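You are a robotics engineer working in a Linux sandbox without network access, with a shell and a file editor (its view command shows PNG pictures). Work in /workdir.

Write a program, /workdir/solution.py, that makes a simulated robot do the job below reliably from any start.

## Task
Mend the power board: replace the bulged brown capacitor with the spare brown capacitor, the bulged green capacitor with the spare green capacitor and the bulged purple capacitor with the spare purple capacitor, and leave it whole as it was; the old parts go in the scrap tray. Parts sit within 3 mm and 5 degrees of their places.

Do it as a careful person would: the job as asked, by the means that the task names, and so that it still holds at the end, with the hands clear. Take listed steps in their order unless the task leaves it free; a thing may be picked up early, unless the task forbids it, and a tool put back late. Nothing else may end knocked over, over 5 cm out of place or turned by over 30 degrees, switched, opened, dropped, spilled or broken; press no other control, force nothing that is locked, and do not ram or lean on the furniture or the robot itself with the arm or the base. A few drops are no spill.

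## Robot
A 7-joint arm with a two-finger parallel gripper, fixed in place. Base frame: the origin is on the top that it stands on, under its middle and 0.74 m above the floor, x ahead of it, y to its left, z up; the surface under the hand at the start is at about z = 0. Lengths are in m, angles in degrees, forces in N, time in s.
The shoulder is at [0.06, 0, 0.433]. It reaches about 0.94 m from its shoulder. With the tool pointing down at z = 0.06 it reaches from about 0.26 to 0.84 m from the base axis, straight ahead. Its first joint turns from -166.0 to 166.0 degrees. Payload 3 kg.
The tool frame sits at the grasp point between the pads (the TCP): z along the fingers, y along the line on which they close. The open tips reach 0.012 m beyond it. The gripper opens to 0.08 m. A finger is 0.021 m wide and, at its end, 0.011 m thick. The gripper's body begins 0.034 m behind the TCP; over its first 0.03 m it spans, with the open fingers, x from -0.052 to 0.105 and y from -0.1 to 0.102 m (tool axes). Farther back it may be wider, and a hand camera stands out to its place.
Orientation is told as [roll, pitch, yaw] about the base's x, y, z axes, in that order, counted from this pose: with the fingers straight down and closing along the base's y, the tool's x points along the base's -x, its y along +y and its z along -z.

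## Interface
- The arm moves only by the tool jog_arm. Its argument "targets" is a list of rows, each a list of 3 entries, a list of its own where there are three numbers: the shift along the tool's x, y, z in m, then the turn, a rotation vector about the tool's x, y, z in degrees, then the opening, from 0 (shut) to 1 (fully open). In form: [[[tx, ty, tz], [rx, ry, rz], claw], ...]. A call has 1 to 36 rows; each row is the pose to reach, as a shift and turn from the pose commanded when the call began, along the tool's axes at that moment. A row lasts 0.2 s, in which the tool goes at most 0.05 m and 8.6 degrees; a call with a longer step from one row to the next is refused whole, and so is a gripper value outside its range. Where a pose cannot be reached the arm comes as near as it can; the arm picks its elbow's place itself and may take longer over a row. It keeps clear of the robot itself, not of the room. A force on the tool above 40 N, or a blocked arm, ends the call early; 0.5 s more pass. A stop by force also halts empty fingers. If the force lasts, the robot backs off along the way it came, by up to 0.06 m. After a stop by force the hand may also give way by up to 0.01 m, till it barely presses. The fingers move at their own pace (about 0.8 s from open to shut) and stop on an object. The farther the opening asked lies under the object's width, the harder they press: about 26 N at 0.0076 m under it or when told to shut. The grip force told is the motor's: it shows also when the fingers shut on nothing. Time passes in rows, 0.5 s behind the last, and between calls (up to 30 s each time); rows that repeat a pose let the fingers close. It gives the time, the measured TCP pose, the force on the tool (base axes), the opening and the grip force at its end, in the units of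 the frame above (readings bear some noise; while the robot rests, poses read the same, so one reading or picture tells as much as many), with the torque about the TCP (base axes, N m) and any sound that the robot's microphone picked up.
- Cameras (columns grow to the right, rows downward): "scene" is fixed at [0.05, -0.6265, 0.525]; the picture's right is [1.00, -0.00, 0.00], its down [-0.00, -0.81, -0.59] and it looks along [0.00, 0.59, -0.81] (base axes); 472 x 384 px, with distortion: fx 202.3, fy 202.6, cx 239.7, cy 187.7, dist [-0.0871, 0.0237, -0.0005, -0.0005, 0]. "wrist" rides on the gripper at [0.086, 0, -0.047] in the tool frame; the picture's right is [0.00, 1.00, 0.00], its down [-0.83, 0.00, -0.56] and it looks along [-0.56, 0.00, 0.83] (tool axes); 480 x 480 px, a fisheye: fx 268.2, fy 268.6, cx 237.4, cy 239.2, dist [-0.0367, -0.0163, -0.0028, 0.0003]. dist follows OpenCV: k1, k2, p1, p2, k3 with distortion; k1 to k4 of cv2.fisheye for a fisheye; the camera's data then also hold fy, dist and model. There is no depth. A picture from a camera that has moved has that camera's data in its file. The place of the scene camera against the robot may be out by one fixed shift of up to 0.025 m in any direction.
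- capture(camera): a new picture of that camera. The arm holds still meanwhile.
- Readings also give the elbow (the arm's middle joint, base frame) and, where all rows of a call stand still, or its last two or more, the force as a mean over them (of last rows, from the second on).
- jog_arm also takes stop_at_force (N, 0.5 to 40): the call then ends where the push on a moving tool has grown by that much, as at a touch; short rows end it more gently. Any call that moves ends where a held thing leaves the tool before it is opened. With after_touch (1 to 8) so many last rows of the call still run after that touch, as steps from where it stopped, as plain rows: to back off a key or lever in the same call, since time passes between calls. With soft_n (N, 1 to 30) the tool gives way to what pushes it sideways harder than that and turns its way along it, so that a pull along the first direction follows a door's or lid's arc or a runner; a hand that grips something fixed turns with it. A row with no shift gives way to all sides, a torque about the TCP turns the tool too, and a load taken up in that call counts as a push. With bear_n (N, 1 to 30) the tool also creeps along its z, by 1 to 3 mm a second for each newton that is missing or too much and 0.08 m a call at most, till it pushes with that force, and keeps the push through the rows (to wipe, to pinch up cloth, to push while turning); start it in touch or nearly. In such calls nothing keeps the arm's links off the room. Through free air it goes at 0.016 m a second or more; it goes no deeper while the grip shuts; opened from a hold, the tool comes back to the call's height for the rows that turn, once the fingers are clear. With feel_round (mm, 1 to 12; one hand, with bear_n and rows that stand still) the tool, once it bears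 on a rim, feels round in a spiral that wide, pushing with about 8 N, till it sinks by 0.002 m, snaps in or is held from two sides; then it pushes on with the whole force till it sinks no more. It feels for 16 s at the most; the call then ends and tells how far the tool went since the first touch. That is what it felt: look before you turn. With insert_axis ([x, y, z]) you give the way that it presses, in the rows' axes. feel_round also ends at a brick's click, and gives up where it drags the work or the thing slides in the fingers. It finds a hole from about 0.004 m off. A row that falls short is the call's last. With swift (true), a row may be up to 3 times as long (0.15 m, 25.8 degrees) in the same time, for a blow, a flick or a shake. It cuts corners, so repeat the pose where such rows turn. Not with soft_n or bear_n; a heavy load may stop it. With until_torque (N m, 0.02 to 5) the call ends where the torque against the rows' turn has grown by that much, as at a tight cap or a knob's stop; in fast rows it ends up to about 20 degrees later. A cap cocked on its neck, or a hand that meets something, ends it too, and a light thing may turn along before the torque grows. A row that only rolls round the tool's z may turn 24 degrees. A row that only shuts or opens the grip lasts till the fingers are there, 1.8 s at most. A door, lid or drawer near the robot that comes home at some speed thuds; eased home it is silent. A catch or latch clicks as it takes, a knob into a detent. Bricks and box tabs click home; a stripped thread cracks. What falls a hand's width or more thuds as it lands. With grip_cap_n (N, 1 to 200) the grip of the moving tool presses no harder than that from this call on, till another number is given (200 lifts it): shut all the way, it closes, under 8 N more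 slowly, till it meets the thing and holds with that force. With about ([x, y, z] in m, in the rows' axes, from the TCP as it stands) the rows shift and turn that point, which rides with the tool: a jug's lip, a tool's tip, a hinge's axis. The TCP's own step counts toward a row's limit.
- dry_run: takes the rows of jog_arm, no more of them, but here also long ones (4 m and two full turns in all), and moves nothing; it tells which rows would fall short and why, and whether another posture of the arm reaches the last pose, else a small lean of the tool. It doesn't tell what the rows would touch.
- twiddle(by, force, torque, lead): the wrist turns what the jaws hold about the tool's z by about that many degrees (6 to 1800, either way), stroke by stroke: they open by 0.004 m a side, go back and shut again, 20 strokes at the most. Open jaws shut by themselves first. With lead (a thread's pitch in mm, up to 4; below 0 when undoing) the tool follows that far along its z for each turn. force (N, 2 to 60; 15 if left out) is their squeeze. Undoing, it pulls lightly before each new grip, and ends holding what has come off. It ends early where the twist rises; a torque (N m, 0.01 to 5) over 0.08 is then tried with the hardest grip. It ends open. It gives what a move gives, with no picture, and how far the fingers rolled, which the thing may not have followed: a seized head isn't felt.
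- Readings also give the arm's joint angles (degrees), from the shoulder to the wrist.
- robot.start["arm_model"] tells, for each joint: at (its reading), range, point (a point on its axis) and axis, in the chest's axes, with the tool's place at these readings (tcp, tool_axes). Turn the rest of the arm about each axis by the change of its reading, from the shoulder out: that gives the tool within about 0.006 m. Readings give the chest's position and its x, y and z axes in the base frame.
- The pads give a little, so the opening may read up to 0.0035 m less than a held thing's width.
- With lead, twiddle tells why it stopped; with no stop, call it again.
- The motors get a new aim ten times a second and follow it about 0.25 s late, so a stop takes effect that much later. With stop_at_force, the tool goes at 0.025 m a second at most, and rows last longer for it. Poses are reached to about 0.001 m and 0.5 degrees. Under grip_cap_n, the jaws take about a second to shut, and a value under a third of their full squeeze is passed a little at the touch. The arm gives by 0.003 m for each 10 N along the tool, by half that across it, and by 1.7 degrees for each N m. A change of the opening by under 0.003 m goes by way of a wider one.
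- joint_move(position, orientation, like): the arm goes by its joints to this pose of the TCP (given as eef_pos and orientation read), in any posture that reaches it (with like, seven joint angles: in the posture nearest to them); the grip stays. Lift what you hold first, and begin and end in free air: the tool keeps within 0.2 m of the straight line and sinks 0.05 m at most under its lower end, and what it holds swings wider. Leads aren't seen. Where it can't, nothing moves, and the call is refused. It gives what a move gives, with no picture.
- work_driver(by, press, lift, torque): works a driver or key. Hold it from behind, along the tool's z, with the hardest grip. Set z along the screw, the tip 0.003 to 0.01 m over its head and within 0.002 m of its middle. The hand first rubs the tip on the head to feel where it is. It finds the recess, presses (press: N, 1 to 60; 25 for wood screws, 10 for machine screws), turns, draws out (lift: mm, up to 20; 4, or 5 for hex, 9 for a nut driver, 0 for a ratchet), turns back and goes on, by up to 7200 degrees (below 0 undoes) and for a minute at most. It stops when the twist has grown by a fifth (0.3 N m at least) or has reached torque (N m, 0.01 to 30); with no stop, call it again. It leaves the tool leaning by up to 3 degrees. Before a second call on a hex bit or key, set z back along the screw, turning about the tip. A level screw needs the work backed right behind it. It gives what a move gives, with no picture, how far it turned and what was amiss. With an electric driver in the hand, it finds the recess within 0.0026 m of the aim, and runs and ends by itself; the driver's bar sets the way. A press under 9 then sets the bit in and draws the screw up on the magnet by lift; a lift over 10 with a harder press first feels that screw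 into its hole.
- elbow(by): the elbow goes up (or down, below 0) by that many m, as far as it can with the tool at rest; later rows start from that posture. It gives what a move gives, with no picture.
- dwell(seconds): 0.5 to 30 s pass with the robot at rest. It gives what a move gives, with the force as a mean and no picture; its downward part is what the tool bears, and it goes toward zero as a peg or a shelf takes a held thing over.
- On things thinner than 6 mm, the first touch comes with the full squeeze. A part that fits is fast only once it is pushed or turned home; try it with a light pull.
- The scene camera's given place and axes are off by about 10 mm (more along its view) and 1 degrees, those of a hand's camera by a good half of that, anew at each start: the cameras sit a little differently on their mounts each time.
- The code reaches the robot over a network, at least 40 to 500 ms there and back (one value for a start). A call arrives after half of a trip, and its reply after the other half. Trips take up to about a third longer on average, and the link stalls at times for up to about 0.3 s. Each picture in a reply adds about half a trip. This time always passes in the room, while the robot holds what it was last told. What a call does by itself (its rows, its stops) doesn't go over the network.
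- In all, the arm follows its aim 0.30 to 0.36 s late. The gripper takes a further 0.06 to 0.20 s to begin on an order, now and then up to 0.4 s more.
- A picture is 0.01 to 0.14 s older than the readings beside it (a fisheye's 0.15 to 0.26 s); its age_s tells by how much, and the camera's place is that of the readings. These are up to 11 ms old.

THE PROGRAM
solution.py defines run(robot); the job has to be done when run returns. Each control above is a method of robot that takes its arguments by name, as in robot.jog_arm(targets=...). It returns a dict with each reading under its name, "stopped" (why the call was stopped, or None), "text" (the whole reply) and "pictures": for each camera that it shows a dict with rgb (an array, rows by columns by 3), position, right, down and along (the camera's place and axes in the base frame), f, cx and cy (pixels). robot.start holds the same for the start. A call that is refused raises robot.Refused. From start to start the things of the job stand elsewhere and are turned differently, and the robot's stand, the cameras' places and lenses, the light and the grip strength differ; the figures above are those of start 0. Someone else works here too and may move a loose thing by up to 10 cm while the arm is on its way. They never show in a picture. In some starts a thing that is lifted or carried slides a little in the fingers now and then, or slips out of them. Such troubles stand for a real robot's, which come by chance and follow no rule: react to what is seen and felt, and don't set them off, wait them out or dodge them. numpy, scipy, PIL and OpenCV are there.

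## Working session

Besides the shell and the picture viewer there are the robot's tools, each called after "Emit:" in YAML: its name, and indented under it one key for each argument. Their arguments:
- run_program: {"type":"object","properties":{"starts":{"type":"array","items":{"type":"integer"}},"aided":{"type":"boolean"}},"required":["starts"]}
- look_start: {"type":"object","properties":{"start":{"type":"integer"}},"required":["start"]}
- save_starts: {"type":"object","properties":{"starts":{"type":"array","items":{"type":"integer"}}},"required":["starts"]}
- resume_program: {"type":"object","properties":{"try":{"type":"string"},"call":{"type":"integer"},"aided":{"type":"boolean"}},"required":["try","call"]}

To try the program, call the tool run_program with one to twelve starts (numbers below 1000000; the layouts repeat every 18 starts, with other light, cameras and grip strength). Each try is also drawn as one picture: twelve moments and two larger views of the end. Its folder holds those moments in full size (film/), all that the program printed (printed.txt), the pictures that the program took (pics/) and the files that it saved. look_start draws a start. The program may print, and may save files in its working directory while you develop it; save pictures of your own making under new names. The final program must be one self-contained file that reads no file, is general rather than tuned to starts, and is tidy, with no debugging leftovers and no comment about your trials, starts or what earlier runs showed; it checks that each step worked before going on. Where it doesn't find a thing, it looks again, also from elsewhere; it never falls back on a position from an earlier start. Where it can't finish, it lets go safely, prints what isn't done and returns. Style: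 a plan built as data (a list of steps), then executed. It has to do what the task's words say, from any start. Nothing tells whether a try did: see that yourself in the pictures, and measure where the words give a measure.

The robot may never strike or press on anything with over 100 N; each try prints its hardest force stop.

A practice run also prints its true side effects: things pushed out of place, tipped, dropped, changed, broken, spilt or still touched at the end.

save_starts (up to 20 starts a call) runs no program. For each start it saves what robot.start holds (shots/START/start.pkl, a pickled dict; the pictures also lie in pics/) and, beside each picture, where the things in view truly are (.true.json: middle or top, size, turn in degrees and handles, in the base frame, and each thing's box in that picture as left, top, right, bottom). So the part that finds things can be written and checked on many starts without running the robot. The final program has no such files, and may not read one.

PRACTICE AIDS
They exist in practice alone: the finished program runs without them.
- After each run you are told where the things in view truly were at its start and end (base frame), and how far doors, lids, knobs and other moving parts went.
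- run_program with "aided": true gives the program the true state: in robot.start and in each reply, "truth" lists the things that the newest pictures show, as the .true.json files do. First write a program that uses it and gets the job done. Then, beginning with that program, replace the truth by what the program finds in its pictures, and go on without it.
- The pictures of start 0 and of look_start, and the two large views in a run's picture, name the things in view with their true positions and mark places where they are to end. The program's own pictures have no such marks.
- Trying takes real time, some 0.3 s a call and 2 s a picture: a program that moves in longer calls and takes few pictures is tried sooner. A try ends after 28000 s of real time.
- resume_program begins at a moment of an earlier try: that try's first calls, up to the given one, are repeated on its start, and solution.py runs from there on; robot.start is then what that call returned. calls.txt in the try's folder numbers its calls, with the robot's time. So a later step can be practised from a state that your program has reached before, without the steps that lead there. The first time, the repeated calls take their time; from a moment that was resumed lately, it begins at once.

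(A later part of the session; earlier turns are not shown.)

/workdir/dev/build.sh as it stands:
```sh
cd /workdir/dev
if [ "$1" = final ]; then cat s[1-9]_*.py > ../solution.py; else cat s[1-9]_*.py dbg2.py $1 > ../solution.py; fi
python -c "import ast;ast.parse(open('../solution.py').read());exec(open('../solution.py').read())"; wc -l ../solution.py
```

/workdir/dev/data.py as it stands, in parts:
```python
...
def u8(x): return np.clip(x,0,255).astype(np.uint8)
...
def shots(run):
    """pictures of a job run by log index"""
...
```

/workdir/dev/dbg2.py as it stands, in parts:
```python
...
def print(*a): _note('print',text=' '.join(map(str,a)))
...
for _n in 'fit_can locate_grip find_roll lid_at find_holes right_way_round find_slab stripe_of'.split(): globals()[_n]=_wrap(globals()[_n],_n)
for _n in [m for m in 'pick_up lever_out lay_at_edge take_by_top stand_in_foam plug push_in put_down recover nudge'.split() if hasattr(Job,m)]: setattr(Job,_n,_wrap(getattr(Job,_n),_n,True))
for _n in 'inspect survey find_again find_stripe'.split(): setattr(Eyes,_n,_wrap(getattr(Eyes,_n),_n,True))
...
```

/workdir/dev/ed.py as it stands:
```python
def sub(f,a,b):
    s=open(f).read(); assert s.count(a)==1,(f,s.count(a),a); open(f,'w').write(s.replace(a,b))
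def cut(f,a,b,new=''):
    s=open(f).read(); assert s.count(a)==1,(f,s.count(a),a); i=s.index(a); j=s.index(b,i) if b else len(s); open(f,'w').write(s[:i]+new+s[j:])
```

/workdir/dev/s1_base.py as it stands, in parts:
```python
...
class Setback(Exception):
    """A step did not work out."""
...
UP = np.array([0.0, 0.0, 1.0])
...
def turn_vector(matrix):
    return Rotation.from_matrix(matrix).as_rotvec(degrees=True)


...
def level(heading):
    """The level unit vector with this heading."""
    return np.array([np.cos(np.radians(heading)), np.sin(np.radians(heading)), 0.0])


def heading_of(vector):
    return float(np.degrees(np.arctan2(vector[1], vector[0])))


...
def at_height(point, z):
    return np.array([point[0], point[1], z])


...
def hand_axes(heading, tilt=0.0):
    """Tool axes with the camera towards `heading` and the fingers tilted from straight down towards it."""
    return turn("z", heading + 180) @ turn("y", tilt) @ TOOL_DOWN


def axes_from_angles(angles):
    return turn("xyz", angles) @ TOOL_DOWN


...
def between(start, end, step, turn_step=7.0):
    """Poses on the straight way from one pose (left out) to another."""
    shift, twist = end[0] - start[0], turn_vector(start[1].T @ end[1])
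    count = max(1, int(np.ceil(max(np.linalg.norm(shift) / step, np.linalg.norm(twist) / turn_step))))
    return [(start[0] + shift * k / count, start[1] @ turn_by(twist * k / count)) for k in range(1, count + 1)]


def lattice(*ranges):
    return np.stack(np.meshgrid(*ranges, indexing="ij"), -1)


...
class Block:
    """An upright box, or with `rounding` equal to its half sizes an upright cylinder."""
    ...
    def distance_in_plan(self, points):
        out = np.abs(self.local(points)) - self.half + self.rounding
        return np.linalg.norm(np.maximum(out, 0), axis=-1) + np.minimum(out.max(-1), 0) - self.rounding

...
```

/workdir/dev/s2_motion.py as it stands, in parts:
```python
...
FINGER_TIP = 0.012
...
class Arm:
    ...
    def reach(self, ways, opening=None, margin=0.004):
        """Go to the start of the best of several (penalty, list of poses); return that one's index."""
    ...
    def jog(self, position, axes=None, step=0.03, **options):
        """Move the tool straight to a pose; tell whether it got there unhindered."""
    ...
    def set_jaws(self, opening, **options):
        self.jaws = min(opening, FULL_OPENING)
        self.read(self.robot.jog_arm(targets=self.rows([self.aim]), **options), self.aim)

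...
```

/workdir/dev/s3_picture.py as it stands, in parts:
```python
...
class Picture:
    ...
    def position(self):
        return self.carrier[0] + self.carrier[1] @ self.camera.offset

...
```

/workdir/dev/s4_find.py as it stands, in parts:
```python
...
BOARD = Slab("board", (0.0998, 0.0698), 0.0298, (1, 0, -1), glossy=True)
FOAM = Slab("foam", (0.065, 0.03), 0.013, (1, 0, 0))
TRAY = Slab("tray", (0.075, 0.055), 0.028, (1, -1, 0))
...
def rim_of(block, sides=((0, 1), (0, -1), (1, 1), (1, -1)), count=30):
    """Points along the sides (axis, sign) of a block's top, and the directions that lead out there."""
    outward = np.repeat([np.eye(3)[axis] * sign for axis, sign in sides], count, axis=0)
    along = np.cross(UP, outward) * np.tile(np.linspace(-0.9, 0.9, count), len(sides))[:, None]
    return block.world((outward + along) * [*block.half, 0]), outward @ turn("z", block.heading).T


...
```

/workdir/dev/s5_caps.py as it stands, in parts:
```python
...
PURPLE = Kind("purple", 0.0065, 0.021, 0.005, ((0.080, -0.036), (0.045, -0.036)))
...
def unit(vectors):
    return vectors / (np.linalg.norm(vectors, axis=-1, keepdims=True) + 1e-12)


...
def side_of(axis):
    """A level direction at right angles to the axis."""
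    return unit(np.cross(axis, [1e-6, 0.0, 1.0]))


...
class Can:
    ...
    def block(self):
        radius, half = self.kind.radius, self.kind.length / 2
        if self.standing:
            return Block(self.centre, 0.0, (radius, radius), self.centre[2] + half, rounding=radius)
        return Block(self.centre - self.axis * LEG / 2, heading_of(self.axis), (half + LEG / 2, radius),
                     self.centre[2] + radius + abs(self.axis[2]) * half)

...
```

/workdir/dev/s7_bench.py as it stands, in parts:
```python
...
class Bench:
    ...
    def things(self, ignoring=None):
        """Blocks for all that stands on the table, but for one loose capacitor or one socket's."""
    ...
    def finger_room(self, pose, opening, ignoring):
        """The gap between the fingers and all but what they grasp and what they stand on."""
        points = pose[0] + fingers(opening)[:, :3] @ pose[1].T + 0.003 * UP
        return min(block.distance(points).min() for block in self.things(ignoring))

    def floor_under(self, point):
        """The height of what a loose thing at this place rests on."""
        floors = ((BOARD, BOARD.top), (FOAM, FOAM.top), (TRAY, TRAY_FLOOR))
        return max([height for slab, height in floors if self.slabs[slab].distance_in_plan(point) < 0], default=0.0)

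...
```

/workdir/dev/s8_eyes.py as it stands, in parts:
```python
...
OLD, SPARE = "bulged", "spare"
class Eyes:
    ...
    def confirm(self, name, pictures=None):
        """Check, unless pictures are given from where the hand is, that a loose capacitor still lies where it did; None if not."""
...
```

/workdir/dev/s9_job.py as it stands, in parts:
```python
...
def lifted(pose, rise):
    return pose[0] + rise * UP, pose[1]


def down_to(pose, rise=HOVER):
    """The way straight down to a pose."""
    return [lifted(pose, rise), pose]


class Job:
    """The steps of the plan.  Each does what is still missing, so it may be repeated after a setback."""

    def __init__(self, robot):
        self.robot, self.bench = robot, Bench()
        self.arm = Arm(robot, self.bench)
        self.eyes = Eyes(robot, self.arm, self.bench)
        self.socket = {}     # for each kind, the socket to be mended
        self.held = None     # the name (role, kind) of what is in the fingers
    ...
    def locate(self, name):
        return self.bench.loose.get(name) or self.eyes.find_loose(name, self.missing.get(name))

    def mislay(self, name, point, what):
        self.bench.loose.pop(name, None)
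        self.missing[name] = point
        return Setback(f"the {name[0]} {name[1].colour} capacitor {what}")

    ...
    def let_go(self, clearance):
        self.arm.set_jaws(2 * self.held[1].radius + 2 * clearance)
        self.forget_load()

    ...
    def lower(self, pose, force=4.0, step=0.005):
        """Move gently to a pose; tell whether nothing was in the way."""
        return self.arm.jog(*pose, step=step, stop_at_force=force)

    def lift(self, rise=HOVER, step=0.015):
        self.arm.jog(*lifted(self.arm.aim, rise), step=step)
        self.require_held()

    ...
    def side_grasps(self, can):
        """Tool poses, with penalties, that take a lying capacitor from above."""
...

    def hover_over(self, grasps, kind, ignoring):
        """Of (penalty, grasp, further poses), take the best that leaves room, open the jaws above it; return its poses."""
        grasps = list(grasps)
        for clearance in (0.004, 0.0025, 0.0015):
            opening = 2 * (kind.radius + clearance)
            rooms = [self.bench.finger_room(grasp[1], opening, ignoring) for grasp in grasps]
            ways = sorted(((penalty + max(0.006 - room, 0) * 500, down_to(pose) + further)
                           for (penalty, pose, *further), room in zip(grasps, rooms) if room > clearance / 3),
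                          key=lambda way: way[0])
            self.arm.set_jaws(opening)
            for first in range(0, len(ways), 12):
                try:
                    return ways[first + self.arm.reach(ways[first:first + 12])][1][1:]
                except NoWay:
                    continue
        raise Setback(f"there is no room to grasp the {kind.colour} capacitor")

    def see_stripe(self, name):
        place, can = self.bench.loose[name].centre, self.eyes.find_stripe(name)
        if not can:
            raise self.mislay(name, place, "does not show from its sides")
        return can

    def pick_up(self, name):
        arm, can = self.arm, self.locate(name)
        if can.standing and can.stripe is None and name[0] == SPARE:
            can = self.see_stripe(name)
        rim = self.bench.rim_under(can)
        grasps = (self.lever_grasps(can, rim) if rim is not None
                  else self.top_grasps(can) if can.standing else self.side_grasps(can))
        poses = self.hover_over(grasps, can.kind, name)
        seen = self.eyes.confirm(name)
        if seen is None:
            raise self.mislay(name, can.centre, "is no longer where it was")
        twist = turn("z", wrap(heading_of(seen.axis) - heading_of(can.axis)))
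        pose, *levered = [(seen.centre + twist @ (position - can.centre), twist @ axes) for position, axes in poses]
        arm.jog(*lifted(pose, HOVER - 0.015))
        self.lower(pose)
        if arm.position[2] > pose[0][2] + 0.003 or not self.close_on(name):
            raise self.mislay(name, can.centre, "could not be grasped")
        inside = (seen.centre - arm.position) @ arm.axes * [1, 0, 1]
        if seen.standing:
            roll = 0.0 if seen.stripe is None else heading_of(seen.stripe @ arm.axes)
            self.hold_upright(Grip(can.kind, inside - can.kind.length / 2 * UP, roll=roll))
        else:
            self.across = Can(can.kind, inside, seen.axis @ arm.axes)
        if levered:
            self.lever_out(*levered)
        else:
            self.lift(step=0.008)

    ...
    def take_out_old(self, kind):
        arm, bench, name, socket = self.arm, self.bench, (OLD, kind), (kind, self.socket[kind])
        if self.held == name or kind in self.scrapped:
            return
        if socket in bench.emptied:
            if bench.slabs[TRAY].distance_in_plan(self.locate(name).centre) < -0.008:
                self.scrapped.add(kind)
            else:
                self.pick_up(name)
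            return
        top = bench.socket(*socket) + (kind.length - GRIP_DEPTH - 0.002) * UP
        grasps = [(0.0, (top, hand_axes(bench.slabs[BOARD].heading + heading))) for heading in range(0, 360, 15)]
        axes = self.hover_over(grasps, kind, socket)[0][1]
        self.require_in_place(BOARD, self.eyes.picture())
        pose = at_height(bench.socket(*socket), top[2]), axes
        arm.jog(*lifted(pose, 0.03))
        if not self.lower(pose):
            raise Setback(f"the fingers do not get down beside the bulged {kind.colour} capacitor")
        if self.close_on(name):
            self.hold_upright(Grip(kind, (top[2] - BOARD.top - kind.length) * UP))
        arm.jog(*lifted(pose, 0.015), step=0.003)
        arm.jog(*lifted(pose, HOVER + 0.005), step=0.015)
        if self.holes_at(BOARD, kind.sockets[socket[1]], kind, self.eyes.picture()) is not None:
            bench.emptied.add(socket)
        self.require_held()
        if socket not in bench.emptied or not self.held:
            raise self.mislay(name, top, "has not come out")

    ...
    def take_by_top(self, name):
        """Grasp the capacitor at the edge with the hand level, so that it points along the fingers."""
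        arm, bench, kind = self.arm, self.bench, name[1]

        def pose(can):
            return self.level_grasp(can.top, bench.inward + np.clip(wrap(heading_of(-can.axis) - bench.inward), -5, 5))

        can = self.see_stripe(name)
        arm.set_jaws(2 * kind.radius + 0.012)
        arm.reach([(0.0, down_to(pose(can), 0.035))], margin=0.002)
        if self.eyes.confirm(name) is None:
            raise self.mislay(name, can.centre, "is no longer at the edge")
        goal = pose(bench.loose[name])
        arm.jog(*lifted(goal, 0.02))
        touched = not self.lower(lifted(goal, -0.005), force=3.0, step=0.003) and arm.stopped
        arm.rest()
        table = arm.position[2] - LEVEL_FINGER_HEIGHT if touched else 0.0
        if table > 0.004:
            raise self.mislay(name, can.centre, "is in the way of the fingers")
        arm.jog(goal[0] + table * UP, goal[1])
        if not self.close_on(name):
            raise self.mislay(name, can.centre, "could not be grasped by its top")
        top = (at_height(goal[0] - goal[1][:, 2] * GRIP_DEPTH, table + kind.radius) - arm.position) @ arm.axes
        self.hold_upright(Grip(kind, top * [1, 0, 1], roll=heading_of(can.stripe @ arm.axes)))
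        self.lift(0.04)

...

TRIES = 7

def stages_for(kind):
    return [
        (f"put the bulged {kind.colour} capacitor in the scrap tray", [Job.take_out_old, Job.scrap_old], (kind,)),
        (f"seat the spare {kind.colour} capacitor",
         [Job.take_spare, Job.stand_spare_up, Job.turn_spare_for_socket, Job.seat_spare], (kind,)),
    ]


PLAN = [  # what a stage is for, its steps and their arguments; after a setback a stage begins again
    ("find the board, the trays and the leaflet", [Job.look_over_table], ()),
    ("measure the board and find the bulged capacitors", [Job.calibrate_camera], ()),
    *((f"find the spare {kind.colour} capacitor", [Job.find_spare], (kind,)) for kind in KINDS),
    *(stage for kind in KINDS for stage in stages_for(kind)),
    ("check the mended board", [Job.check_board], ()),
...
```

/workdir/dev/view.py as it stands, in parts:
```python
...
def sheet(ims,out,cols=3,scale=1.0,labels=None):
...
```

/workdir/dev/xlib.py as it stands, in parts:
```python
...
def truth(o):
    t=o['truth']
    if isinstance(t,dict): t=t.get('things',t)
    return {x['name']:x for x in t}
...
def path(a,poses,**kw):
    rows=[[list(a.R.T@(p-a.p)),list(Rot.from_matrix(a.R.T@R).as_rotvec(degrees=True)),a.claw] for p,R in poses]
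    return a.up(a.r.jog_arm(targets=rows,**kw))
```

Emit:
run_program:
  starts: [2,12,8,10,11,13,14,15,16,17]
  aided: true

```text
start 2: the program ran to its end; ended at 621 s after 579 calls; force stops 0; side effects: none; picture: runs/035_start2/film.png
truly, at the start (base frame, m): dead power board middle [0.304, -0.003, 0.031], turned -19.0 degrees; spare brown capacitor middle [0.698, -0.089, 0.009], turned 180.0 degrees; spare green capacitor middle [0.484, -0.149, 0.023], turned -55.0 degrees; spare purple capacitor middle [0.632, -0.053, 0.006], turned -173.0 degrees; bulged brown capacitor middle [0.264, -0.028, 0.045], turned -19.0 degrees; bulged green capacitor middle [0.349, -0.016, 0.041], turned -19.0 degrees; bulged purple capacitor middle [0.368, -0.063, 0.039], turned -19.0 degrees; scrap top [0.57, 0.069, 0.004], turned -24.0 degrees; repair leaflet middle [0.472, 0.301, 0.133], turned -5.0 degrees; scrap tray middle [0.57, 0.069, 0.014], turned -24.0 degrees; dust blower middle [0.735, 0.213, 0.059], turned 180.0 degrees; dusting brush middle [0.73, 0.283, 0.065], turned 180.0 degrees; spares tray middle [0.552, -0.136, 0.007], turned 6.0 degrees; swab tube middle [0.805, 0.213, 0.047], turned 0.0 degrees; orange plug middle [0.216, 0.228, 0.009], turned 0.0 degrees
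truly, at the end (base frame, m): dead power board middle [0.304, -0.003, 0.031], turned -19.0 degrees; spare brown capacitor middle [0.264, -0.028, 0.043], turned -19.0 degrees; spare green capacitor middle [0.349, -0.017, 0.04], turned -19.0 degrees; spare purple capacitor middle [0.368, -0.063, 0.038], turned -19.0 degrees; bulged brown capacitor middle [0.574, 0.078, 0.013], turned -147.0 degrees; bulged green capacitor middle [0.552, 0.054, 0.012], turned -14.0 degrees; bulged purple capacitor middle [0.577, 0.048, 0.01], turned 66.0 degrees; scrap top [0.57, 0.069, 0.004], turned -24.0 degrees; scrap tray middle [0.57, 0.069, 0.014], turned -24.0 degrees; spares tray middle [0.551, -0.136, 0.007], turned 6.0 degrees; orange plug middle [0.216, 0.228, 0.009], turned 0.0 degrees; repair leaflet middle [0.472, 0.301, 0.133], turned -5.0 degrees; red plug middle [0.181, 0.228, 0.009], turned 0.0 degrees; purple plug middle [0.146, 0.228, 0.009], turned 0.0 degrees; pink plug middle [0.111, 0.228, 0.009], turned 0.0 degrees; orange lead middle [0.216, 0.341, 0.006]
12 of 12 cpu 62 MB 277 ['the arm finds no clear way there']

start 12: the program ran to its end; ended at 508 s after 376 calls; force stops 0; side effects: none; picture: runs/035_start12/film.png
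truly, at the start (base frame, m): dead power board middle [0.276, -0.156, 0.031], turned -77.0 degrees; spare brown capacitor middle [0.419, -0.527, 0.009], turned 133.0 degrees; spare green capacitor middle [0.382, -0.328, 0.023], turned -107.0 degrees; spare purple capacitor middle [0.43, -0.353, 0.006], turned -4.0 degrees; bulged brown capacitor middle [0.234, -0.135, 0.045], turned -77.0 degrees; bulged green capacitor middle [0.289, -0.2, 0.041], turned -77.0 degrees; bulged purple capacitor middle [0.259, -0.242, 0.039], turned -77.0 degrees; scrap top [0.517, -0.274, 0.004], turned -32.0 degrees; spares tray middle [0.395, -0.39, 0.007], turned -45.0 degrees; scrap tray middle [0.517, -0.274, 0.014], turned -32.0 degrees
truly, at the end (base frame, m): dead power board middle [0.276, -0.156, 0.031], turned -77.0 degrees; spare brown capacitor middle [0.234, -0.135, 0.043], turned -77.0 degrees; spare green capacitor middle [0.289, -0.2, 0.04], turned -77.0 degrees; spare purple capacitor middle [0.454, -0.31, 0.006], turned -94.0 degrees; bulged brown capacitor middle [0.509, -0.289, 0.013], turned 135.0 degrees; bulged green capacitor middle [0.47, -0.284, 0.012], turned 81.0 degrees; bulged purple capacitor middle [0.496, -0.251, 0.01], turned -167.0 degrees; scrap top [0.517, -0.274, 0.004], turned -32.0 degrees; spares tray middle [0.397, -0.386, 0.007], turned -43.0 degrees; scrap tray middle [0.517, -0.274, 0.014], turned -32.0 degrees; dust blower middle [0.741, -0.298, 0.059], turned 135.0 degrees; repair leaflet middle [0.618, -0.059, 0.133], turned -53.0 degrees; swab tube middle [0.791, -0.348, 0.047], turned -45.0 degrees; dusting brush middle [0.787, -0.245, 0.065], turned 135.0 degrees; screen spray middle [0.837, -0.295, 0.062], turned -45.0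 degrees; yellow screen cloth middle [0.707, -0.635, 0.019]
10 of 12 cpu 35 MB 258 ['the spare purple capacitor is no longer where it was', 'there is no room to grasp the purple capacitor', 'there is no room to grasp the purple capacitor', 'there is no room to grasp the purple capacitor', 'there is no room to grasp the purple capacitor', 'there is no room to grasp the purple capacitor', 'there is no room to grasp the purple capacitor', 'Not done: seat the spare purple capacitor; check the mended board']

start 8: the program ran to its end; ended at 694 s after 476 calls; force stops 0; side effects: none; picture: runs/035_start8/film.png
truly, at the start (base frame, m): dead power board middle [0.31, 0.024, 0.031], turned 34.0 degrees; spare brown capacitor middle [0.586, -0.118, 0.009], turned -59.0 degrees; spare green capacitor middle [0.531, -0.127, 0.008], turned -117.0 degrees; spare purple capacitor middle [0.709, -0.033, 0.007], turned 149.0 degrees; bulged brown capacitor middle [0.305, -0.022, 0.045], turned 34.0 degrees; bulged green capacitor middle [0.348, 0.051, 0.041], turned 34.0 degrees; bulged purple capacitor middle [0.397, 0.038, 0.039], turned 34.0 degrees; scrap top [0.569, 0.096, 0.004], turned 7.0 degrees; spares tray middle [0.574, -0.042, 0.007], turned 4.0 degrees; scrap tray middle [0.569, 0.096, 0.014], turned 7.0 degrees
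truly, at the end (base frame, m): dead power board middle [0.31, 0.024, 0.031], turned 33.0 degrees; spare brown capacitor middle [0.305, -0.023, 0.043], turned 33.0 degrees; spare green capacitor middle [0.348, 0.051, 0.04], turned 33.0 degrees; spare purple capacitor middle [0.397, 0.038, 0.038], turned 34.0 degrees; bulged brown capacitor middle [0.564, 0.102, 0.013], turned -60.0 degrees; bulged green capacitor middle [0.608, 0.107, 0.012], turned -14.0 degrees; bulged purple capacitor middle [0.521, 0.075, 0.01], turned 107.0 degrees; scrap top [0.569, 0.096, 0.004], turned 7.0 degrees; scrap tray middle [0.569, 0.096, 0.014], turned 7.0 degrees; spares tray middle [0.575, -0.042, 0.007], turned 4.0 degrees; repair leaflet middle [0.472, 0.327, 0.133], turned -4.0 degrees; orange plug middle [0.216, 0.278, 0.009], turned 0.0 degrees; red plug middle [0.181, 0.278, 0.009], turned 0.0 degrees; purple plug middle [0.146, 0.278, 0.009], turned 0.0 degrees; pink plug middle [0.111, 0.278, 0.009], turned 0.0 degrees; orange lead middle [0.216, 0.391, 0.006]
12 of 12 cpu 47 MB 275 []

start 10: the program ran to its end; ended at 578 s after 466 calls; force stops 0; side effects: none; picture: runs/035_start10/film.png
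truly, at the start (base frame, m): dead power board middle [0.321, 0.029, 0.031], turned 22.0 degrees; spare brown capacitor middle [0.526, -0.162, 0.009], turned -85.0 degrees; spare green capacitor middle [0.69, -0.095, 0.008], turned -149.0 degrees; spare purple capacitor middle [0.771, -0.044, 0.007], turned -45.0 degrees; bulged brown capacitor middle [0.306, -0.015, 0.045], turned 22.0 degrees; bulged green capacitor middle [0.363, 0.048, 0.041], turned 22.0 degrees; bulged purple capacitor middle [0.409, 0.025, 0.039], turned 22.0 degrees; scrap top [0.598, 0.024, 0.004], turned 168.0 degrees; repair leaflet middle [0.482, 0.296, 0.133], turned -7.0 degrees; dusting brush middle [0.73, 0.283, 0.065], turned 180.0 degrees; orange lead middle [0.216, 0.341, 0.006]; dust blower middle [0.735, 0.213, 0.059], turned 180.0 degrees; orange plug middle [0.216, 0.228, 0.009], turned 0.0 degrees; red lead middle [0.181, 0.341, 0.006]; red plug middle [0.181, 0.228, 0.009], turned 0.0 degrees; screen spray middle [0.8, 0.283, 0.062], turned 0.0 degrees
truly, at the end (base frame, m): dead power board middle [0.321, 0.029, 0.031], turned 22.0 degrees; spare brown capacitor middle [0.306, -0.015, 0.043], turned 22.0 degrees; spare green capacitor middle [0.363, 0.048, 0.04], turned 22.0 degrees; spare purple capacitor middle [0.409, 0.025, 0.038], turned 22.0 degrees; bulged brown capacitor middle [0.625, 0.002, 0.013], turned -150.0 degrees; bulged green capacitor middle [0.581, 0.056, 0.012], turned -1.0 degrees; bulged purple capacitor middle [0.569, 0.023, 0.01], turned 59.0 degrees; scrap top [0.598, 0.024, 0.004], turned 168.0 degrees; scrap tray middle [0.598, 0.024, 0.014], turned 168.0 degrees; repair leaflet middle [0.482, 0.296, 0.133], turned -7.0 degrees; spares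 tray middle [0.555, -0.097, 0.007], turned 0.0 degrees; orange plug middle [0.216, 0.228, 0.009], turned 0.0 degrees; red plug middle [0.181, 0.228, 0.009], turned 0.0 degrees; purple plug middle [0.146, 0.228, 0.009], turned 0.0 degrees; pink plug middle [0.111, 0.228, 0.009], turned 0.0 degrees; orange lead middle [0.216, 0.341, 0.006]
12 of 12 cpu 45 MB 273 ['the spare brown capacitor is no longer where it was']

start 11: the program ran to its end; ended at 626 s after 490 calls; force stops 0; side effects: none; picture: runs/035_start11/film.png
truly, at the start (base frame, m): dead power board middle [0.319, 0.103, 0.031], turned -24.0 degrees; spare brown capacitor middle [0.697, 0.046, 0.009], turned 122.0 degrees; spare green capacitor middle [0.669, -0.079, 0.008], turned 161.0 degrees; spare purple capacitor middle [0.348, -0.067, 0.006], turned 156.0 degrees; bulged brown capacitor middle [0.277, 0.082, 0.045], turned -24.0 degrees; bulged green capacitor middle [0.362, 0.087, 0.041], turned -24.0 degrees; bulged purple capacitor middle [0.378, 0.038, 0.039], turned -24.0 degrees; scrap top [0.591, 0.143, 0.004], turned -19.0 degrees; scrap tray middle [0.591, 0.143, 0.014], turned -19.0 degrees; spares tray middle [0.552, -0.025, 0.007], turned -2.0 degrees; repair leaflet middle [0.471, 0.385, 0.133], turned 1.0 degrees; dust blower middle [0.735, 0.313, 0.059], turned 180.0 degrees; dusting brush middle [0.73, 0.383, 0.065], turned 180.0 degrees; swab tube middle [0.805, 0.313, 0.047], turned 0.0 degrees; screen spray middle [0.8, 0.383, 0.062], turned 0.0 degrees
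truly, at the end (base frame, m): dead power board middle [0.319, 0.103, 0.031], turned -24.0 degrees; spare brown capacitor middle [0.276, 0.082, 0.043], turned -24.0 degrees; spare green capacitor middle [0.362, 0.087, 0.04], turned -24.0 degrees; spare purple capacitor middle [0.377, 0.038, 0.038], turned -24.0 degrees; bulged brown capacitor middle [0.586, 0.122, 0.013], turned 164.0 degrees; bulged green capacitor middle [0.549, 0.169, 0.012], turned 30.0 degrees; bulged purple capacitor middle [0.634, 0.141, 0.01], turned -114.0 degrees; scrap top [0.591, 0.143, 0.004], turned -19.0 degrees; spares tray middle [0.552, -0.026, 0.007], turned -1.0 degrees; scrap tray middle [0.591, 0.143, 0.014], turned -19.0 degrees; repair leaflet middle [0.471, 0.385, 0.133], turned 1.0 degrees; orange plug middle [0.216, 0.328, 0.009], turned 0.0 degrees; red plug middle [0.181, 0.328, 0.009], turned 0.0 degrees; purple plug middle [0.146, 0.328, 0.009], turned 0.0 degrees; pink plug middle [0.111, 0.328, 0.009], turned 0.0 degrees; white plug middle [0.076, 0.328, 0.009], turned 0.0 degrees
12 of 12 cpu 48 MB 275 []

start 13: the program ran to its end; ended at 718 s after 497 calls; force stops 0; side effects: none; picture: runs/035_start13/film.png
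truly, at the start (base frame, m): dead power board middle [0.279, 0.171, 0.031], turned 20.0 degrees; spare brown capacitor middle [0.568, 0.404, 0.009], turned -145.0 degrees; spare green capacitor middle [0.568, 0.312, 0.008], turned -129.0 degrees; spare purple capacitor middle [0.618, 0.353, 0.007], turned -176.0 degrees; bulged brown capacitor middle [0.263, 0.127, 0.045], turned 20.0 degrees; bulged green capacitor middle [0.321, 0.189, 0.041], turned 20.0 degrees; bulged purple capacitor middle [0.366, 0.165, 0.039], turned 20.0 degrees; scrap top [0.42, 0.42, 0.004], turned 46.0 degrees; spares tray middle [0.484, 0.293, 0.007], turned 55.0 degrees
truly, at the end (base frame, m): dead power board middle [0.279, 0.171, 0.031], turned 20.0 degrees; spare brown capacitor middle [0.263, 0.127, 0.043], turned 20.0 degrees; spare green capacitor middle [0.321, 0.189, 0.04], turned 20.0 degrees; spare purple capacitor middle [0.367, 0.165, 0.038], turned 20.0 degrees; bulged brown capacitor middle [0.414, 0.428, 0.013], turned -14.0 degrees; bulged green capacitor middle [0.45, 0.421, 0.012], turned 166.0 degrees; bulged purple capacitor middle [0.416, 0.39, 0.01], turned -71.0 degrees; scrap top [0.42, 0.42, 0.004], turned 46.0 degrees; spares tray middle [0.484, 0.293, 0.007], turned 55.0 degrees; scrap tray middle [0.42, 0.42, 0.014], turned 46.0 degrees; repair leaflet middle [0.16, 0.499, 0.133], turned 42.0 degrees; orange plug middle [0.027, 0.279, 0.009], turned 45.0 degrees; red plug middle [0.002, 0.254, 0.009], turned 45.0 degrees; orange lead middle [-0.053, 0.358, 0.006]; red lead middle [-0.078, 0.334, 0.006]
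12 of 12 cpu 44 MB 274 ['the spare green capacitor is no longer where it was', 'the spare green capacitor does not show from its sides']

start 14: the program ran to its end; ended at 750 s after 550 calls; force stops 0; side effects: none; picture: runs/035_start14/film.png
truly, at the start (base frame, m): dead power board middle [0.3, -0.01, 0.031], turned -3.0 degrees; spare brown capacitor middle [0.462, -0.148, 0.009], turned -51.0 degrees; spare green capacitor middle [0.474, -0.013, 0.008], turned 94.0 degrees; spare purple capacitor middle [0.538, -0.186, 0.006], turned 48.0 degrees; bulged brown capacitor middle [0.268, -0.044, 0.045], turned -3.0 degrees; bulged green capacitor middle [0.346, -0.011, 0.041], turned -3.0 degrees; bulged purple capacitor middle [0.378, -0.05, 0.039], turned -3.0 degrees; scrap top [0.598, 0.04, 0.004], turned -4.0 degrees; spares tray middle [0.555, -0.097, 0.007], turned 0.0 degrees; scrap tray middle [0.598, 0.04, 0.014], turned -4.0 degrees
truly, at the end (base frame, m): dead power board middle [0.3, -0.01, 0.031], turned -3.0 degrees; spare brown capacitor middle [0.268, -0.044, 0.044], turned -3.0 degrees; spare green capacitor middle [0.346, -0.011, 0.04], turned -3.0 degrees; spare purple capacitor middle [0.378, -0.051, 0.038], turned -3.0 degrees; bulged brown capacitor middle [0.604, 0.053, 0.013], turned -147.0 degrees; bulged green capacitor middle [0.567, 0.058, 0.012], turned -16.0 degrees; scrap top [0.598, 0.041, 0.004], turned -4.0 degrees; spares tray middle [0.555, -0.097, 0.007], turned 0.0 degrees; scrap tray middle [0.598, 0.041, 0.014], turned -4.0 degrees; orange plug middle [0.216, 0.228, 0.009], turned 0.0 degrees; red plug middle [0.181, 0.228, 0.009], turned 0.0 degrees; repair leaflet middle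 [0.483, 0.317, 0.133], turned 0.0 degrees; purple plug middle [0.146, 0.228, 0.009], turned 0.0 degrees; pink plug middle [0.111, 0.228, 0.009], turned 0.0 degrees; orange lead middle [0.216, 0.341, 0.006]; red lead middle [0.181, 0.341, 0.006]
12 of 12 cpu 56 MB 278 ['the spare purple capacitor is no longer where it was', 'the spare purple capacitor does not show from its sides']

start 15: the program ran to its end; ended at 567 s after 436 calls; force stops 0; side effects: none; picture: runs/035_start15/film.png
truly, at the start (base frame, m): dead power board middle [0.314, -0.056, 0.031], turned -25.0 degrees; spare brown capacitor middle [0.734, -0.166, 0.009], turned -108.0 degrees; spare green capacitor middle [0.709, -0.091, 0.008], turned 107.0 degrees; spare purple capacitor middle [0.691, -0.048, 0.006], turned 95.0 degrees; bulged brown capacitor middle [0.271, -0.076, 0.045], turned -25.0 degrees; bulged green capacitor middle [0.356, -0.074, 0.041], turned -25.0 degrees; bulged purple capacitor middle [0.371, -0.123, 0.039], turned -25.0 degrees; scrap top [0.604, 0.064, 0.004], turned 21.0 degrees; scrap tray middle [0.604, 0.064, 0.014], turned 21.0 degrees; repair leaflet middle [0.483, 0.292, 0.133], turned -5.0 degrees; spares tray middle [0.611, -0.095, 0.007], turned 14.0 degrees; dust blower middle [0.735, 0.213, 0.059], turned 180.0 degrees; dusting brush middle [0.73, 0.283, 0.065], turned 180.0 degrees; orange plug middle [0.216, 0.228, 0.009], turned 0.0 degrees
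truly, at the end (base frame, m): dead power board middle [0.314, -0.056, 0.031], turned -25.0 degrees; spare brown capacitor middle [0.272, -0.076, 0.043], turned -25.0 degrees; spare green capacitor middle [0.356, -0.074, 0.04], turned -25.0 degrees; spare purple capacitor middle [0.371, -0.123, 0.038], turned -25.0 degrees; spares tray middle [0.611, -0.094, 0.007], turned 14.0 degrees; scrap tray middle [0.604, 0.064, 0.014], turned 21.0 degrees; orange plug middle [0.216, 0.228, 0.009], turned 0.0 degrees; repair leaflet middle [0.483, 0.292, 0.133], turned -5.0 degrees; red plug middle [0.181, 0.228, 0.009], turned 0.0 degrees; purple plug middle [0.146, 0.228, 0.009], turned 0.0 degrees; pink plug middle [0.111, 0.228, 0.009], turned 0.0 degrees
12 of 12 cpu 41 MB 270 []

start 16: the program ran to its end; ended at 728 s after 477 calls; force stops 0; side effects: none; picture: runs/035_start16/film.png
truly, at the start (base frame, m): dead power board middle [0.32, 0.073, 0.031], turned 26.0 degrees; spare brown capacitor middle [0.586, -0.065, 0.009], turned 69.0 degrees; spare green capacitor middle [0.644, -0.08, 0.008], turned 179.0 degrees; spare purple capacitor middle [0.665, 0.044, 0.006], turned 85.0 degrees; bulged brown capacitor middle [0.309, 0.027, 0.045], turned 26.0 degrees; bulged green capacitor middle [0.36, 0.095, 0.041], turned 26.0 degrees; bulged purple capacitor middle [0.407, 0.076, 0.039], turned 26.0 degrees; scrap top [0.583, 0.174, 0.004], turned 13.0 degrees; repair leaflet middle [0.475, 0.384, 0.133], turned 6.0 degrees; scrap tray middle [0.583, 0.174, 0.014], turned 13.0 degrees; spares tray middle [0.558, 0.023, 0.007], turned -1.0 degrees; dust blower middle [0.735, 0.313, 0.059], turned 180.0 degrees; dusting brush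 middle [0.73, 0.383, 0.065], turned 180.0 degrees; swab tube middle [0.805, 0.313, 0.047], turned 0.0 degrees; screen spray middle [0.8, 0.383, 0.062], turned 0.0 degrees
truly, at the end (base frame, m): dead power board middle [0.32, 0.073, 0.031], turned 26.0 degrees; spare brown capacitor middle [0.309, 0.027, 0.043], turned 26.0 degrees; spare green capacitor middle [0.36, 0.095, 0.04], turned 26.0 degrees; spare purple capacitor middle [0.407, 0.076, 0.038], turned 26.0 degrees; bulged brown capacitor middle [0.552, 0.186, 0.013], turned 26.0 degrees; bulged green capacitor middle [0.596, 0.136, 0.012], turned -62.0 degrees; bulged purple capacitor middle [0.585, 0.193, 0.01], turned 64.0 degrees; scrap top [0.583, 0.174, 0.004], turned 13.0 degrees; spares tray middle [0.558, 0.023, 0.007], turned -1.0 degrees; scrap tray middle [0.583, 0.174, 0.014], turned 13.0 degrees; repair leaflet middle [0.475, 0.384, 0.133], turned 6.0 degrees; orange plug middle [0.216, 0.328, 0.009], turned 0.0 degrees; red plug middle [0.181, 0.328, 0.009], turned 0.0 degrees; purple plug middle [0.146, 0.328, 0.009], turned 0.0 degrees; pink plug middle [0.111, 0.328, 0.009], turned 0.0 degrees; white plug middle [0.076, 0.328, 0.009], turned 0.0 degrees
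12 of 12 cpu 48 MB 275 []

start 17: the program ran to its end; ended at 674 s after 520 calls; force stops 0; side effects: none; picture: runs/035_start17/film.png
truly, at the start (base frame, m): dead power board middle [0.212, -0.204, 0.031], turned -79.0 degrees; spare brown capacitor middle [0.391, -0.57, 0.009], turned -104.0 degrees; spare green capacitor middle [0.253, -0.388, 0.008], turned 74.0 degrees; spare purple capacitor middle [0.284, -0.499, 0.006], turned 77.0 degrees; bulged brown capacitor middle [0.171, -0.181, 0.045], turned -79.0 degrees; bulged green capacitor middle [0.223, -0.248, 0.041], turned -79.0 degrees; bulged purple capacitor middle [0.192, -0.289, 0.039], turned -79.0 degrees; scrap top [0.464, -0.371, 0.004], turned -41.0 degrees; repair leaflet middle [0.557, -0.123, 0.133], turned -40.0 degrees; orange plug middle [0.314, 0.008, 0.009], turned -45.0 degrees; orange lead middle [0.394, 0.088, 0.006]; red plug middle [0.289, 0.033, 0.009], turned -45.0 degrees; red lead middle [0.369, 0.113, 0.006]; purple plug middle [0.264, 0.058, 0.009], turned -45.0 degrees; purple lead middle [0.344, 0.138, 0.006]; orange plug middle [0.474, 0.168, 0.009], turned -45.0 degrees
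truly, at the end (base frame, m): dead power board middle [0.212, -0.204, 0.031], turned -79.0 degrees; spare brown capacitor middle [0.171, -0.181, 0.043], turned -79.0 degrees; spare green capacitor middle [0.223, -0.248, 0.04], turned -79.0 degrees; spare purple capacitor middle [0.192, -0.289, 0.038], turned -79.0 degrees; bulged brown capacitor middle [0.481, -0.365, 0.013], turned 72.0 degrees; bulged green capacitor middle [0.432, -0.361, 0.012], turned 166.0 degrees; bulged purple capacitor middle [0.474, -0.406, 0.01], turned 109.0 degrees; scrap top [0.464, -0.371, 0.004], turned -41.0 degrees; spares tray middle [0.349, -0.449, 0.007], turned -46.0 degrees; orange plug middle [0.314, 0.008, 0.009], turned -45.0 degrees; scrap tray middle [0.464, -0.371, 0.014], turned -41.0 degrees; red plug middle [0.289, 0.033, 0.009], turned -45.0 degrees; purple plug middle [0.264, 0.058, 0.009], turned -45.0 degrees; repair leaflet middle [0.564, -0.106, 0.133], turned -43.0 degrees; pink plug middle [0.24, 0.083, 0.009], turned -45.0 degrees; white plug middle [0.215, 0.107, 0.009], turned -45.0 degrees
12 of 12 cpu 55 MB 279 []
```

```bash
cd /workdir/dev; python tr.py 035_start12 -q | tail -32; cat > t.py <<'E'
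from data import *
G=shots('035_start12')
ids=G.ids[-3:]; print(ids); p=G[ids[-1]]; print(p.truth['spare purple capacitor'],p.truth['scrap tray'])
sheet([u8(G[i].rgb) for i in ids],'../v/a.png',3)
E
python t.py
```

```text
426 == pick_up ((spare purple))
433     fit_can (can(purple [ 465.4 -410.     8.8] -166) 0)
434 >>> the spare purple capacitor is no longer where it was
435 == recover ()
438 == take_spare (purple)
439 == pick_up ((spare purple))
440 == inspect ((spare purple) [ 430.1 -349.9    8.8])
449     fit_can (can(purple [ 450.5 -310.     8.5] 0) 0.401)
454 >>> there is no room to grasp the purple capacitor
455 == recover ()
458 == take_spare (purple)
459 == pick_up ((spare purple))
463 >>> there is no room to grasp the purple capacitor
464 == recover ()
466 == take_spare (purple)
467 == pick_up ((spare purple))
471 >>> there is no room to grasp the purple capacitor
472 == recover ()
475 == take_spare (purple)
476 == pick_up ((spare purple))
480 >>> there is no room to grasp the purple capacitor
481 == recover ()
484 == take_spare (purple)
485 == pick_up ((spare purple))
489 >>> there is no room to grasp the purple capacitor
490 == recover ()
493 == take_spare (purple)
494 == pick_up ((spare purple))
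498 >>> there is no room to grasp the purple capacitor
499 == recover ()
501 == put_down ()
502 >>> Not done: seat the spare purple capacitor; check the mended board
[432, 444, 448]
{'name': 'spare purple capacitor', 'centre': [0.454, -0.31, 0.006], 'size': [0.013, 0.013, 0.027], 'yaw': -94.0, 'tilt': 90, 'foot_top_z': [-0.001, 0.014]} {'name': 'scrap tray', 'centre': [0.517, -0.274, 0.014], 'size': [0.15, 0.11, 0.028], 'yaw': -32.0, 'tilt': 0, 'foot_top_z': [0.0, 0.028]}
```

View /workdir/v/a.png

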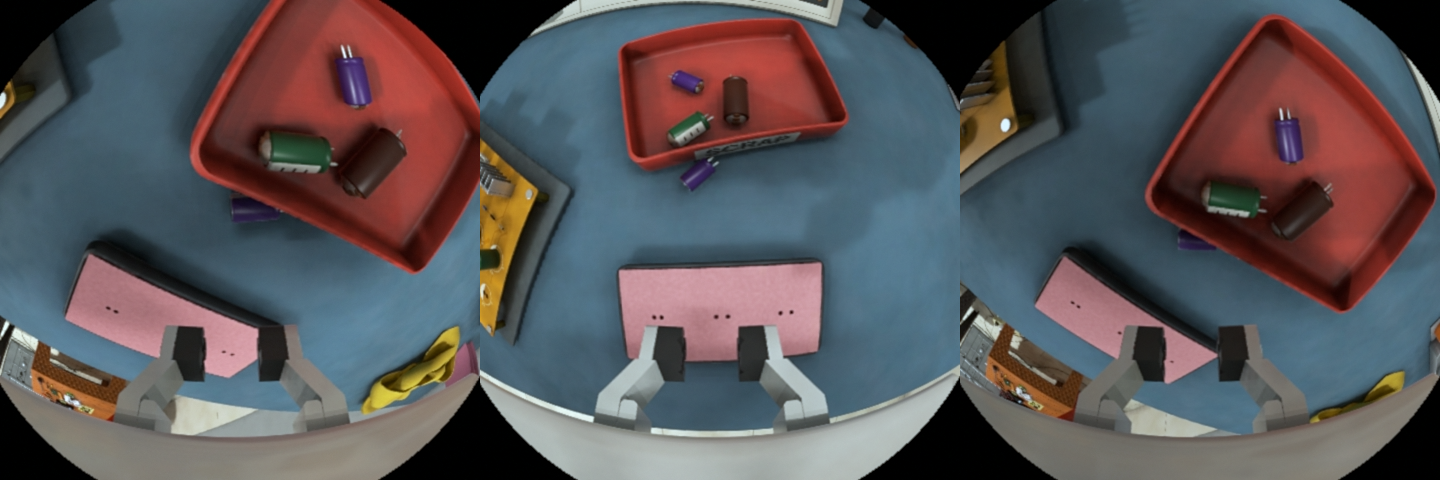

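```bash
cd /workdir/dev; python tr.py 035_start12 440 450; cat > x3.py <<'E'
def run(robot):
    import builtins
    P=builtins.print
    st=robot.start; aim=[(np.array(st['eef_pos']),axes_from_angles(st['orientation']))]
    def go(goal,step=0.03,jaw=0.0,**k):
        o,f=aim[0]; poses=between(aim[0],goal,step,6)
        r=robot.jog_arm(targets=[[(f.T@(p-o)).tolist(),turn_vector(f.T@a).tolist(),jaw] for p,a in poses],**k)
        aim[0]=(np.array(r['eef_pos']),axes_from_angles(r['orientation'])) if r['stopped'] or 'bear_n' in k else poses[-1]; return r
    def see():
        T={t['name']:t for t in robot.capture(camera='wrist')['truth']}; t=T['spare purple capacitor']; P('   ',t['centre'],t['yaw'],t['tilt'],T['scrap tray']['centre']); return t
    tray=Block(np.array([0.517,-0.274]),-32,TRAY.half,TRAY.top); out=level(-122)
    ax=hand_axes(58)
    go((at_height(aim[0][0],0.09),ax))
    for mode in ('roll','roll','axis','roll','diag'):
        t=see(); axis=level(t['yaw']+90); axis*=np.sign(axis@out) if mode!='x' else 1
        c=np.array(t['centre'])+axis*0.003; side=side_of(axis); side*=np.sign(side@out)
        u=dict(roll=side,axis=axis,diag=unit(axis-side))[mode]
        p=c-0.007*u*(mode=='roll'); p=p+out*max(0.0125-tray.distance_in_plan(p),0)
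        go((at_height(p,0.05),ax)); r=go((at_height(p,0.02),ax),0.003,stop_at_force=2); P(mode,np.round((p-c)*1000,1),r['eef_pos'],r['contact_force'])
        r=go((aim[0][0]+u*0.025,ax),0.002,bear_n=3); P(r['eef_pos'],r['contact_force'],r['stopped'])
        go((at_height(aim[0][0],0.07),ax),0.01)
    see()
E
sh build.sh x3.py
```

```text
440 == inspect ((spare purple) [ 430.1 -349.9    8.8])
442   c334 t459 joint  [ 395.8 -378.8   87.4] [   0   34 -135] F [-0.4 -0.1  0.3] op21.3  
444   capture
446   c338 t463 joint  [ 448.1 -321.8   78.9] [  0   5 -90] F [-1.4  0.1  0.2] op21.3  
448   capture
449     fit_can (can(purple [ 450.5 -310.     8.5] 0) 0.401)
1938 ../solution.py
```

Emit:
resume_program:
  try: "035_start12"
  call: 338
  aided: true

```text
start 12: the program ran to its end; ended at 507 s after 27 calls; force stops 0; side effects: none; picture: runs/036_start12/film.png
truly, at the start (base frame, m): dead power board middle [0.276, -0.156, 0.031], turned -77.0 degrees; spare brown capacitor middle [0.419, -0.527, 0.009], turned 133.0 degrees; spare green capacitor middle [0.382, -0.328, 0.023], turned -107.0 degrees; spare purple capacitor middle [0.43, -0.353, 0.006], turned -4.0 degrees; bulged brown capacitor middle [0.234, -0.135, 0.045], turned -77.0 degrees; bulged green capacitor middle [0.289, -0.2, 0.041], turned -77.0 degrees; bulged purple capacitor middle [0.259, -0.242, 0.039], turned -77.0 degrees; scrap top [0.517, -0.274, 0.004], turned -32.0 degrees; spares tray middle [0.395, -0.39, 0.007], turned -45.0 degrees; scrap tray middle [0.517, -0.274, 0.014], turned -32.0 degrees
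truly, at the end (base frame, m): dead power board middle [0.276, -0.156, 0.031], turned -77.0 degrees; spare brown capacitor middle [0.234, -0.135, 0.043], turned -77.0 degrees; spare green capacitor middle [0.289, -0.2, 0.04], turned -77.0 degrees; spare purple capacitor middle [0.406, -0.378, 0.006], turned 178.0 degrees; bulged brown capacitor middle [0.507, -0.292, 0.013], turned 134.0 degrees; bulged green capacitor middle [0.475, -0.282, 0.012], turned 82.0 degrees; bulged purple capacitor middle [0.498, -0.251, 0.01], turned -162.0 degrees; scrap top [0.517, -0.274, 0.004], turned -32.0 degrees; spares tray middle [0.371, -0.41, 0.007], turned -38.0 degrees; scrap tray middle [0.517, -0.274, 0.014], turned -32.0 degrees; dust blower middle [0.741, -0.298, 0.059], turned 135.0 degrees; repair leaflet middle [0.618, -0.059, 0.133], turned -53.0 degrees; swab tube middle [0.791, -0.348, 0.047], turned -45.0 degrees; yellow screen cloth middle [0.707, -0.635, 0.019]; dusting brush middle [0.787, -0.245, 0.065], turned 135.0 degrees; screen spray middle [0.837, -0.295, 0.062], turned -45.0 degrees
    [0.43, -0.352, 0.006] -4.0 90 [0.517, -0.274, 0.014]
roll [ 7.  -0.5 -0. ] [0.4366, -0.3554, 0.0249] [-0.1, -0.2, 1.2]
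[0.4121, -0.3542, 0.0246] [0.2, 1.8, 3.0] None
    [0.418, -0.352, 0.006] 176.0 90 [0.517, -0.274, 0.014]
roll [ 7.  -0.5 -0. ] [0.4244, -0.355, 0.0247] [0.6, -0.9, 1.7]
[0.3995, -0.3536, 0.0249] [0.1, 0.5, 2.6] None
    [0.406, -0.351, 0.006] 176.0 90 [0.517, -0.274, 0.014]
axis [0. 0. 0.] [0.4056, -0.3538, 0.0249] [-0.8, 0.4, 0.7]
[0.4038, -0.3782, 0.0258] [0.2, 0.1, 0.3] None
    [0.406, -0.364, 0.006] 177.0 90 [0.517, -0.274, 0.014]
roll [ 7.  -0.4 -0. ] [0.4133, -0.368, 0.0249] [0.2, 0.7, 0.1]
[0.3881, -0.3666, 0.0248] [-0.1, 0.6, 2.8] None
    [0.397, -0.364, 0.007] -2.0 90 [0.517, -0.274, 0.014]
diag [0. 0. 0.] [0.3971, -0.3674, 0.0248] [1.2, 0.3, 0.4]
[0.4141, -0.3846, 0.0248] [0.5, 2.1, 3.3] None
    [0.406, -0.378, 0.006] 178.0 90 [0.517, -0.274, 0.014]
```

```bash
cd /workdir/dev; cat > /tmp/e.py <<'E'
import sys; sys.path.insert(0,'/workdir/dev')
from ed import *
sub('s7_bench.py','''    def floor_under(self, point):''','''    def room_in_plan(self, points, floor, ignoring):
        """How far the points keep from the table's edge and from all that rises above a floor."""
        gaps = [block.distance_in_plan(points) for block in self.things(ignoring) if block.top > floor + 0.002]
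        return np.min(gaps + [-self.table.distance_in_plan(points)])

    def floor_under(self, point):''')
cut('s9_job.py','    def hover_over(','    def see_stripe(','''    def drags(self, name):
        """Penalties and first and last poses with which the shut fingers roll and slide a capacitor into the open."""
        bench, can = self.bench, self.bench.loose[name]
        side, outline, floor = side_of(can.axis), rim_of(can.block())[0], bench.floor_under(can.centre)
        least = min(bench.room_in_plan(outline, floor, name), 0.002) - 0.0005
        for slide, roll in lattice(np.linspace(-0.03, 0.03, 5), np.linspace(-0.012, 0.012, 7)).reshape(-1, 2):
            shift = can.axis * slide + side * roll
            before, after = (bench.room_in_plan(place, floor, name) for place in (can.centre, can.centre + shift))
            if (after > before + 0.002 and bench.floor_under(can.centre + shift) == floor
                    and bench.room_in_plan(np.vstack([outline + shift / 2, outline + shift]), floor, name) > least):
                penalty = max(0.03 - after, 0) * 1000 + abs(slide) * 50
                for along, offset in lattice([-0.006, 0.0, 0.006], np.linspace(-0.006, 0.006, 5)).reshape(-1, 2):
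                    first = can.centre + can.axis * along + side * offset + (can.kind.radius + FINGER_TIP) * UP
                    for axes in map(hand_axes, range(0, 360, 15) if abs(offset + roll) < 0.0105 else ()):
                        yield penalty + self.arm.random.uniform(0, 1), (first, axes), (first + shift + side * roll, axes)

    def hover_over(self, grasps, openings, ignoring):
        """Of (penalty, pose, further poses), take the best that leaves room and go above it; return its poses."""
        grasps = sorted(grasps, key=lambda grasp: grasp[0])
        for opening in openings:
            rooms = (min(self.bench.finger_room(pose, opening, ignoring) for pose in poses[:1 if opening else 2])
                     for _, *poses in grasps)
            roomy = islice(((grasp, room) for grasp, room in zip(grasps, rooms) if room > 0.001), 60)
            ways = sorted(((penalty + max(0.006 - room, 0) * 500, down_to(pose) + further)
                           for (penalty, pose, *further), room in roomy), key=lambda way: way[0])
            for first in range(0, len(ways), 12):
                self.arm.set_jaws(opening)
                try:
                    return ways[first + self.arm.reach(ways[first:first + 12])][1][1:]
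                except NoWay:
                    continue
        raise Setback("the hand has no room at the capacitor")

    def make_room(self, name):
        """Drag a lying capacitor away from what keeps the fingers from grasping it; return it as it then lies."""
        arm, opening = self.arm, openings_for(name[1])[1]
        for _ in range(5):
            can = self.locate(name)
            if can.standing or any(self.bench.finger_room(pose, opening, name) > 0.001 for _, pose in self.side_grasps(can)):
                break
            first, last = self.hover_over(self.drags(name), [0.0], name)
            self.require_still_there(name)
            arm.jog(*lifted(first, 0.02))
            self.lower(lifted(first, -0.004), force=2.0, step=0.003)
            if abs(arm.position[2] - first[0][2]) < 0.003:
                arm.jog(arm.aim[0] + last[0] - first[0], step=0.002, bear_n=3)
            self.lift()
            self.mislay(name, (can.centre + last[0]) / 2, "has been dragged")
        return self.locate(name)

    def require_still_there(self, name):
        place, can = self.bench.loose[name].centre, self.eyes.confirm(name)
        if not can:
            raise self.mislay(name, place, "is no longer where it was")
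        return can

''')
sub('s9_job.py','''        arm, can = self.arm, self.locate(name)
        if can.standing and''','''        arm, can = self.arm, self.make_room(name)
        if can.standing and''')
sub('s9_job.py','''        poses = self.hover_over(grasps, can.kind, name)
        seen = self.eyes.confirm(name)
        if seen is None:
            raise self.mislay(name, can.centre, "is no longer where it was")
''','''        poses = self.hover_over(grasps, openings_for(can.kind), name)
        seen = self.require_still_there(name)
''')
sub('s9_job.py','self.hover_over(grasps, kind, socket)','self.hover_over(grasps, openings_for(kind), socket)')
sub('s9_job.py','''        if self.eyes.confirm(name) is None:
            raise self.mislay(name, can.centre, "is no longer at the edge")
        goal = pose(bench.loose[name])
''','''        goal = pose(self.require_still_there(name))
''')
sub('s9_job.py','''class Job:''','''def openings_for(kind):
    """Openings with which to come down over a capacitor, the roomiest first."""
    return [2 * (kind.radius + clearance) for clearance in (0.004, 0.0025, 0.0015)]


class Job:''')
sub('s9_job.py','TRIES = 7','TRIES = 8')
sub('dbg2.py',"put_down recover nudge","put_down recover drags")
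E
python /tmp/e.py; cat > x4.py <<'E'
def _corner(job,kind,slab,sgn,skew):
    """dev: put a spare flush against a slab's side"""
    arm,bench,name=job.arm,job.bench,(SPARE,kind)
    job.pick_up(name); b=bench.slabs[slab]; extra={TRAY:0,FOAM:0.005,BOARD:0.012}[slab]
    out=level(b.heading+90); out=out*np.sign(out@level(bench.inward))*sgn; wall=at_height(b.centre,0)+out*(b.half[1]+extra)
    c=wall+out*(kind.radius+0.028)+kind.radius*UP
    ways=[(0.0,down_to((c-ax@job.across.centre,ax))) for ax in (hand_axes(b.heading+skew),hand_axes(b.heading+180+skew))]
    pose=ways[arm.reach(ways)][1][-1]; job.lower(pose); job.let_go(0.003); job.lift(); arm.set_jaws(0.0)
    p=at_height(c+out*(kind.radius+0.018),0.0155); ax=hand_axes(heading_of(out)+180*(level(heading_of(out))@arm.axes[:,0]<0))
    arm.reach([(0.0,down_to((p,hand_axes(heading_of(out)+h)))) for h in (0,180)]); job.lower((p,arm.axes)); job.lower((p-out*0.0345,arm.axes),force=2.0,step=0.001); arm.jog(p); job.lift()
    job.mislay(name,c,'')
def _setup(job):
    _corner(job,PURPLE,TRAY,-1,0); 
PLAN[5:]=[('dev',[_setup],()),*stages_for(PURPLE)]
E
sh build.sh x4.py
```

```text
1975 ../solution.py
```

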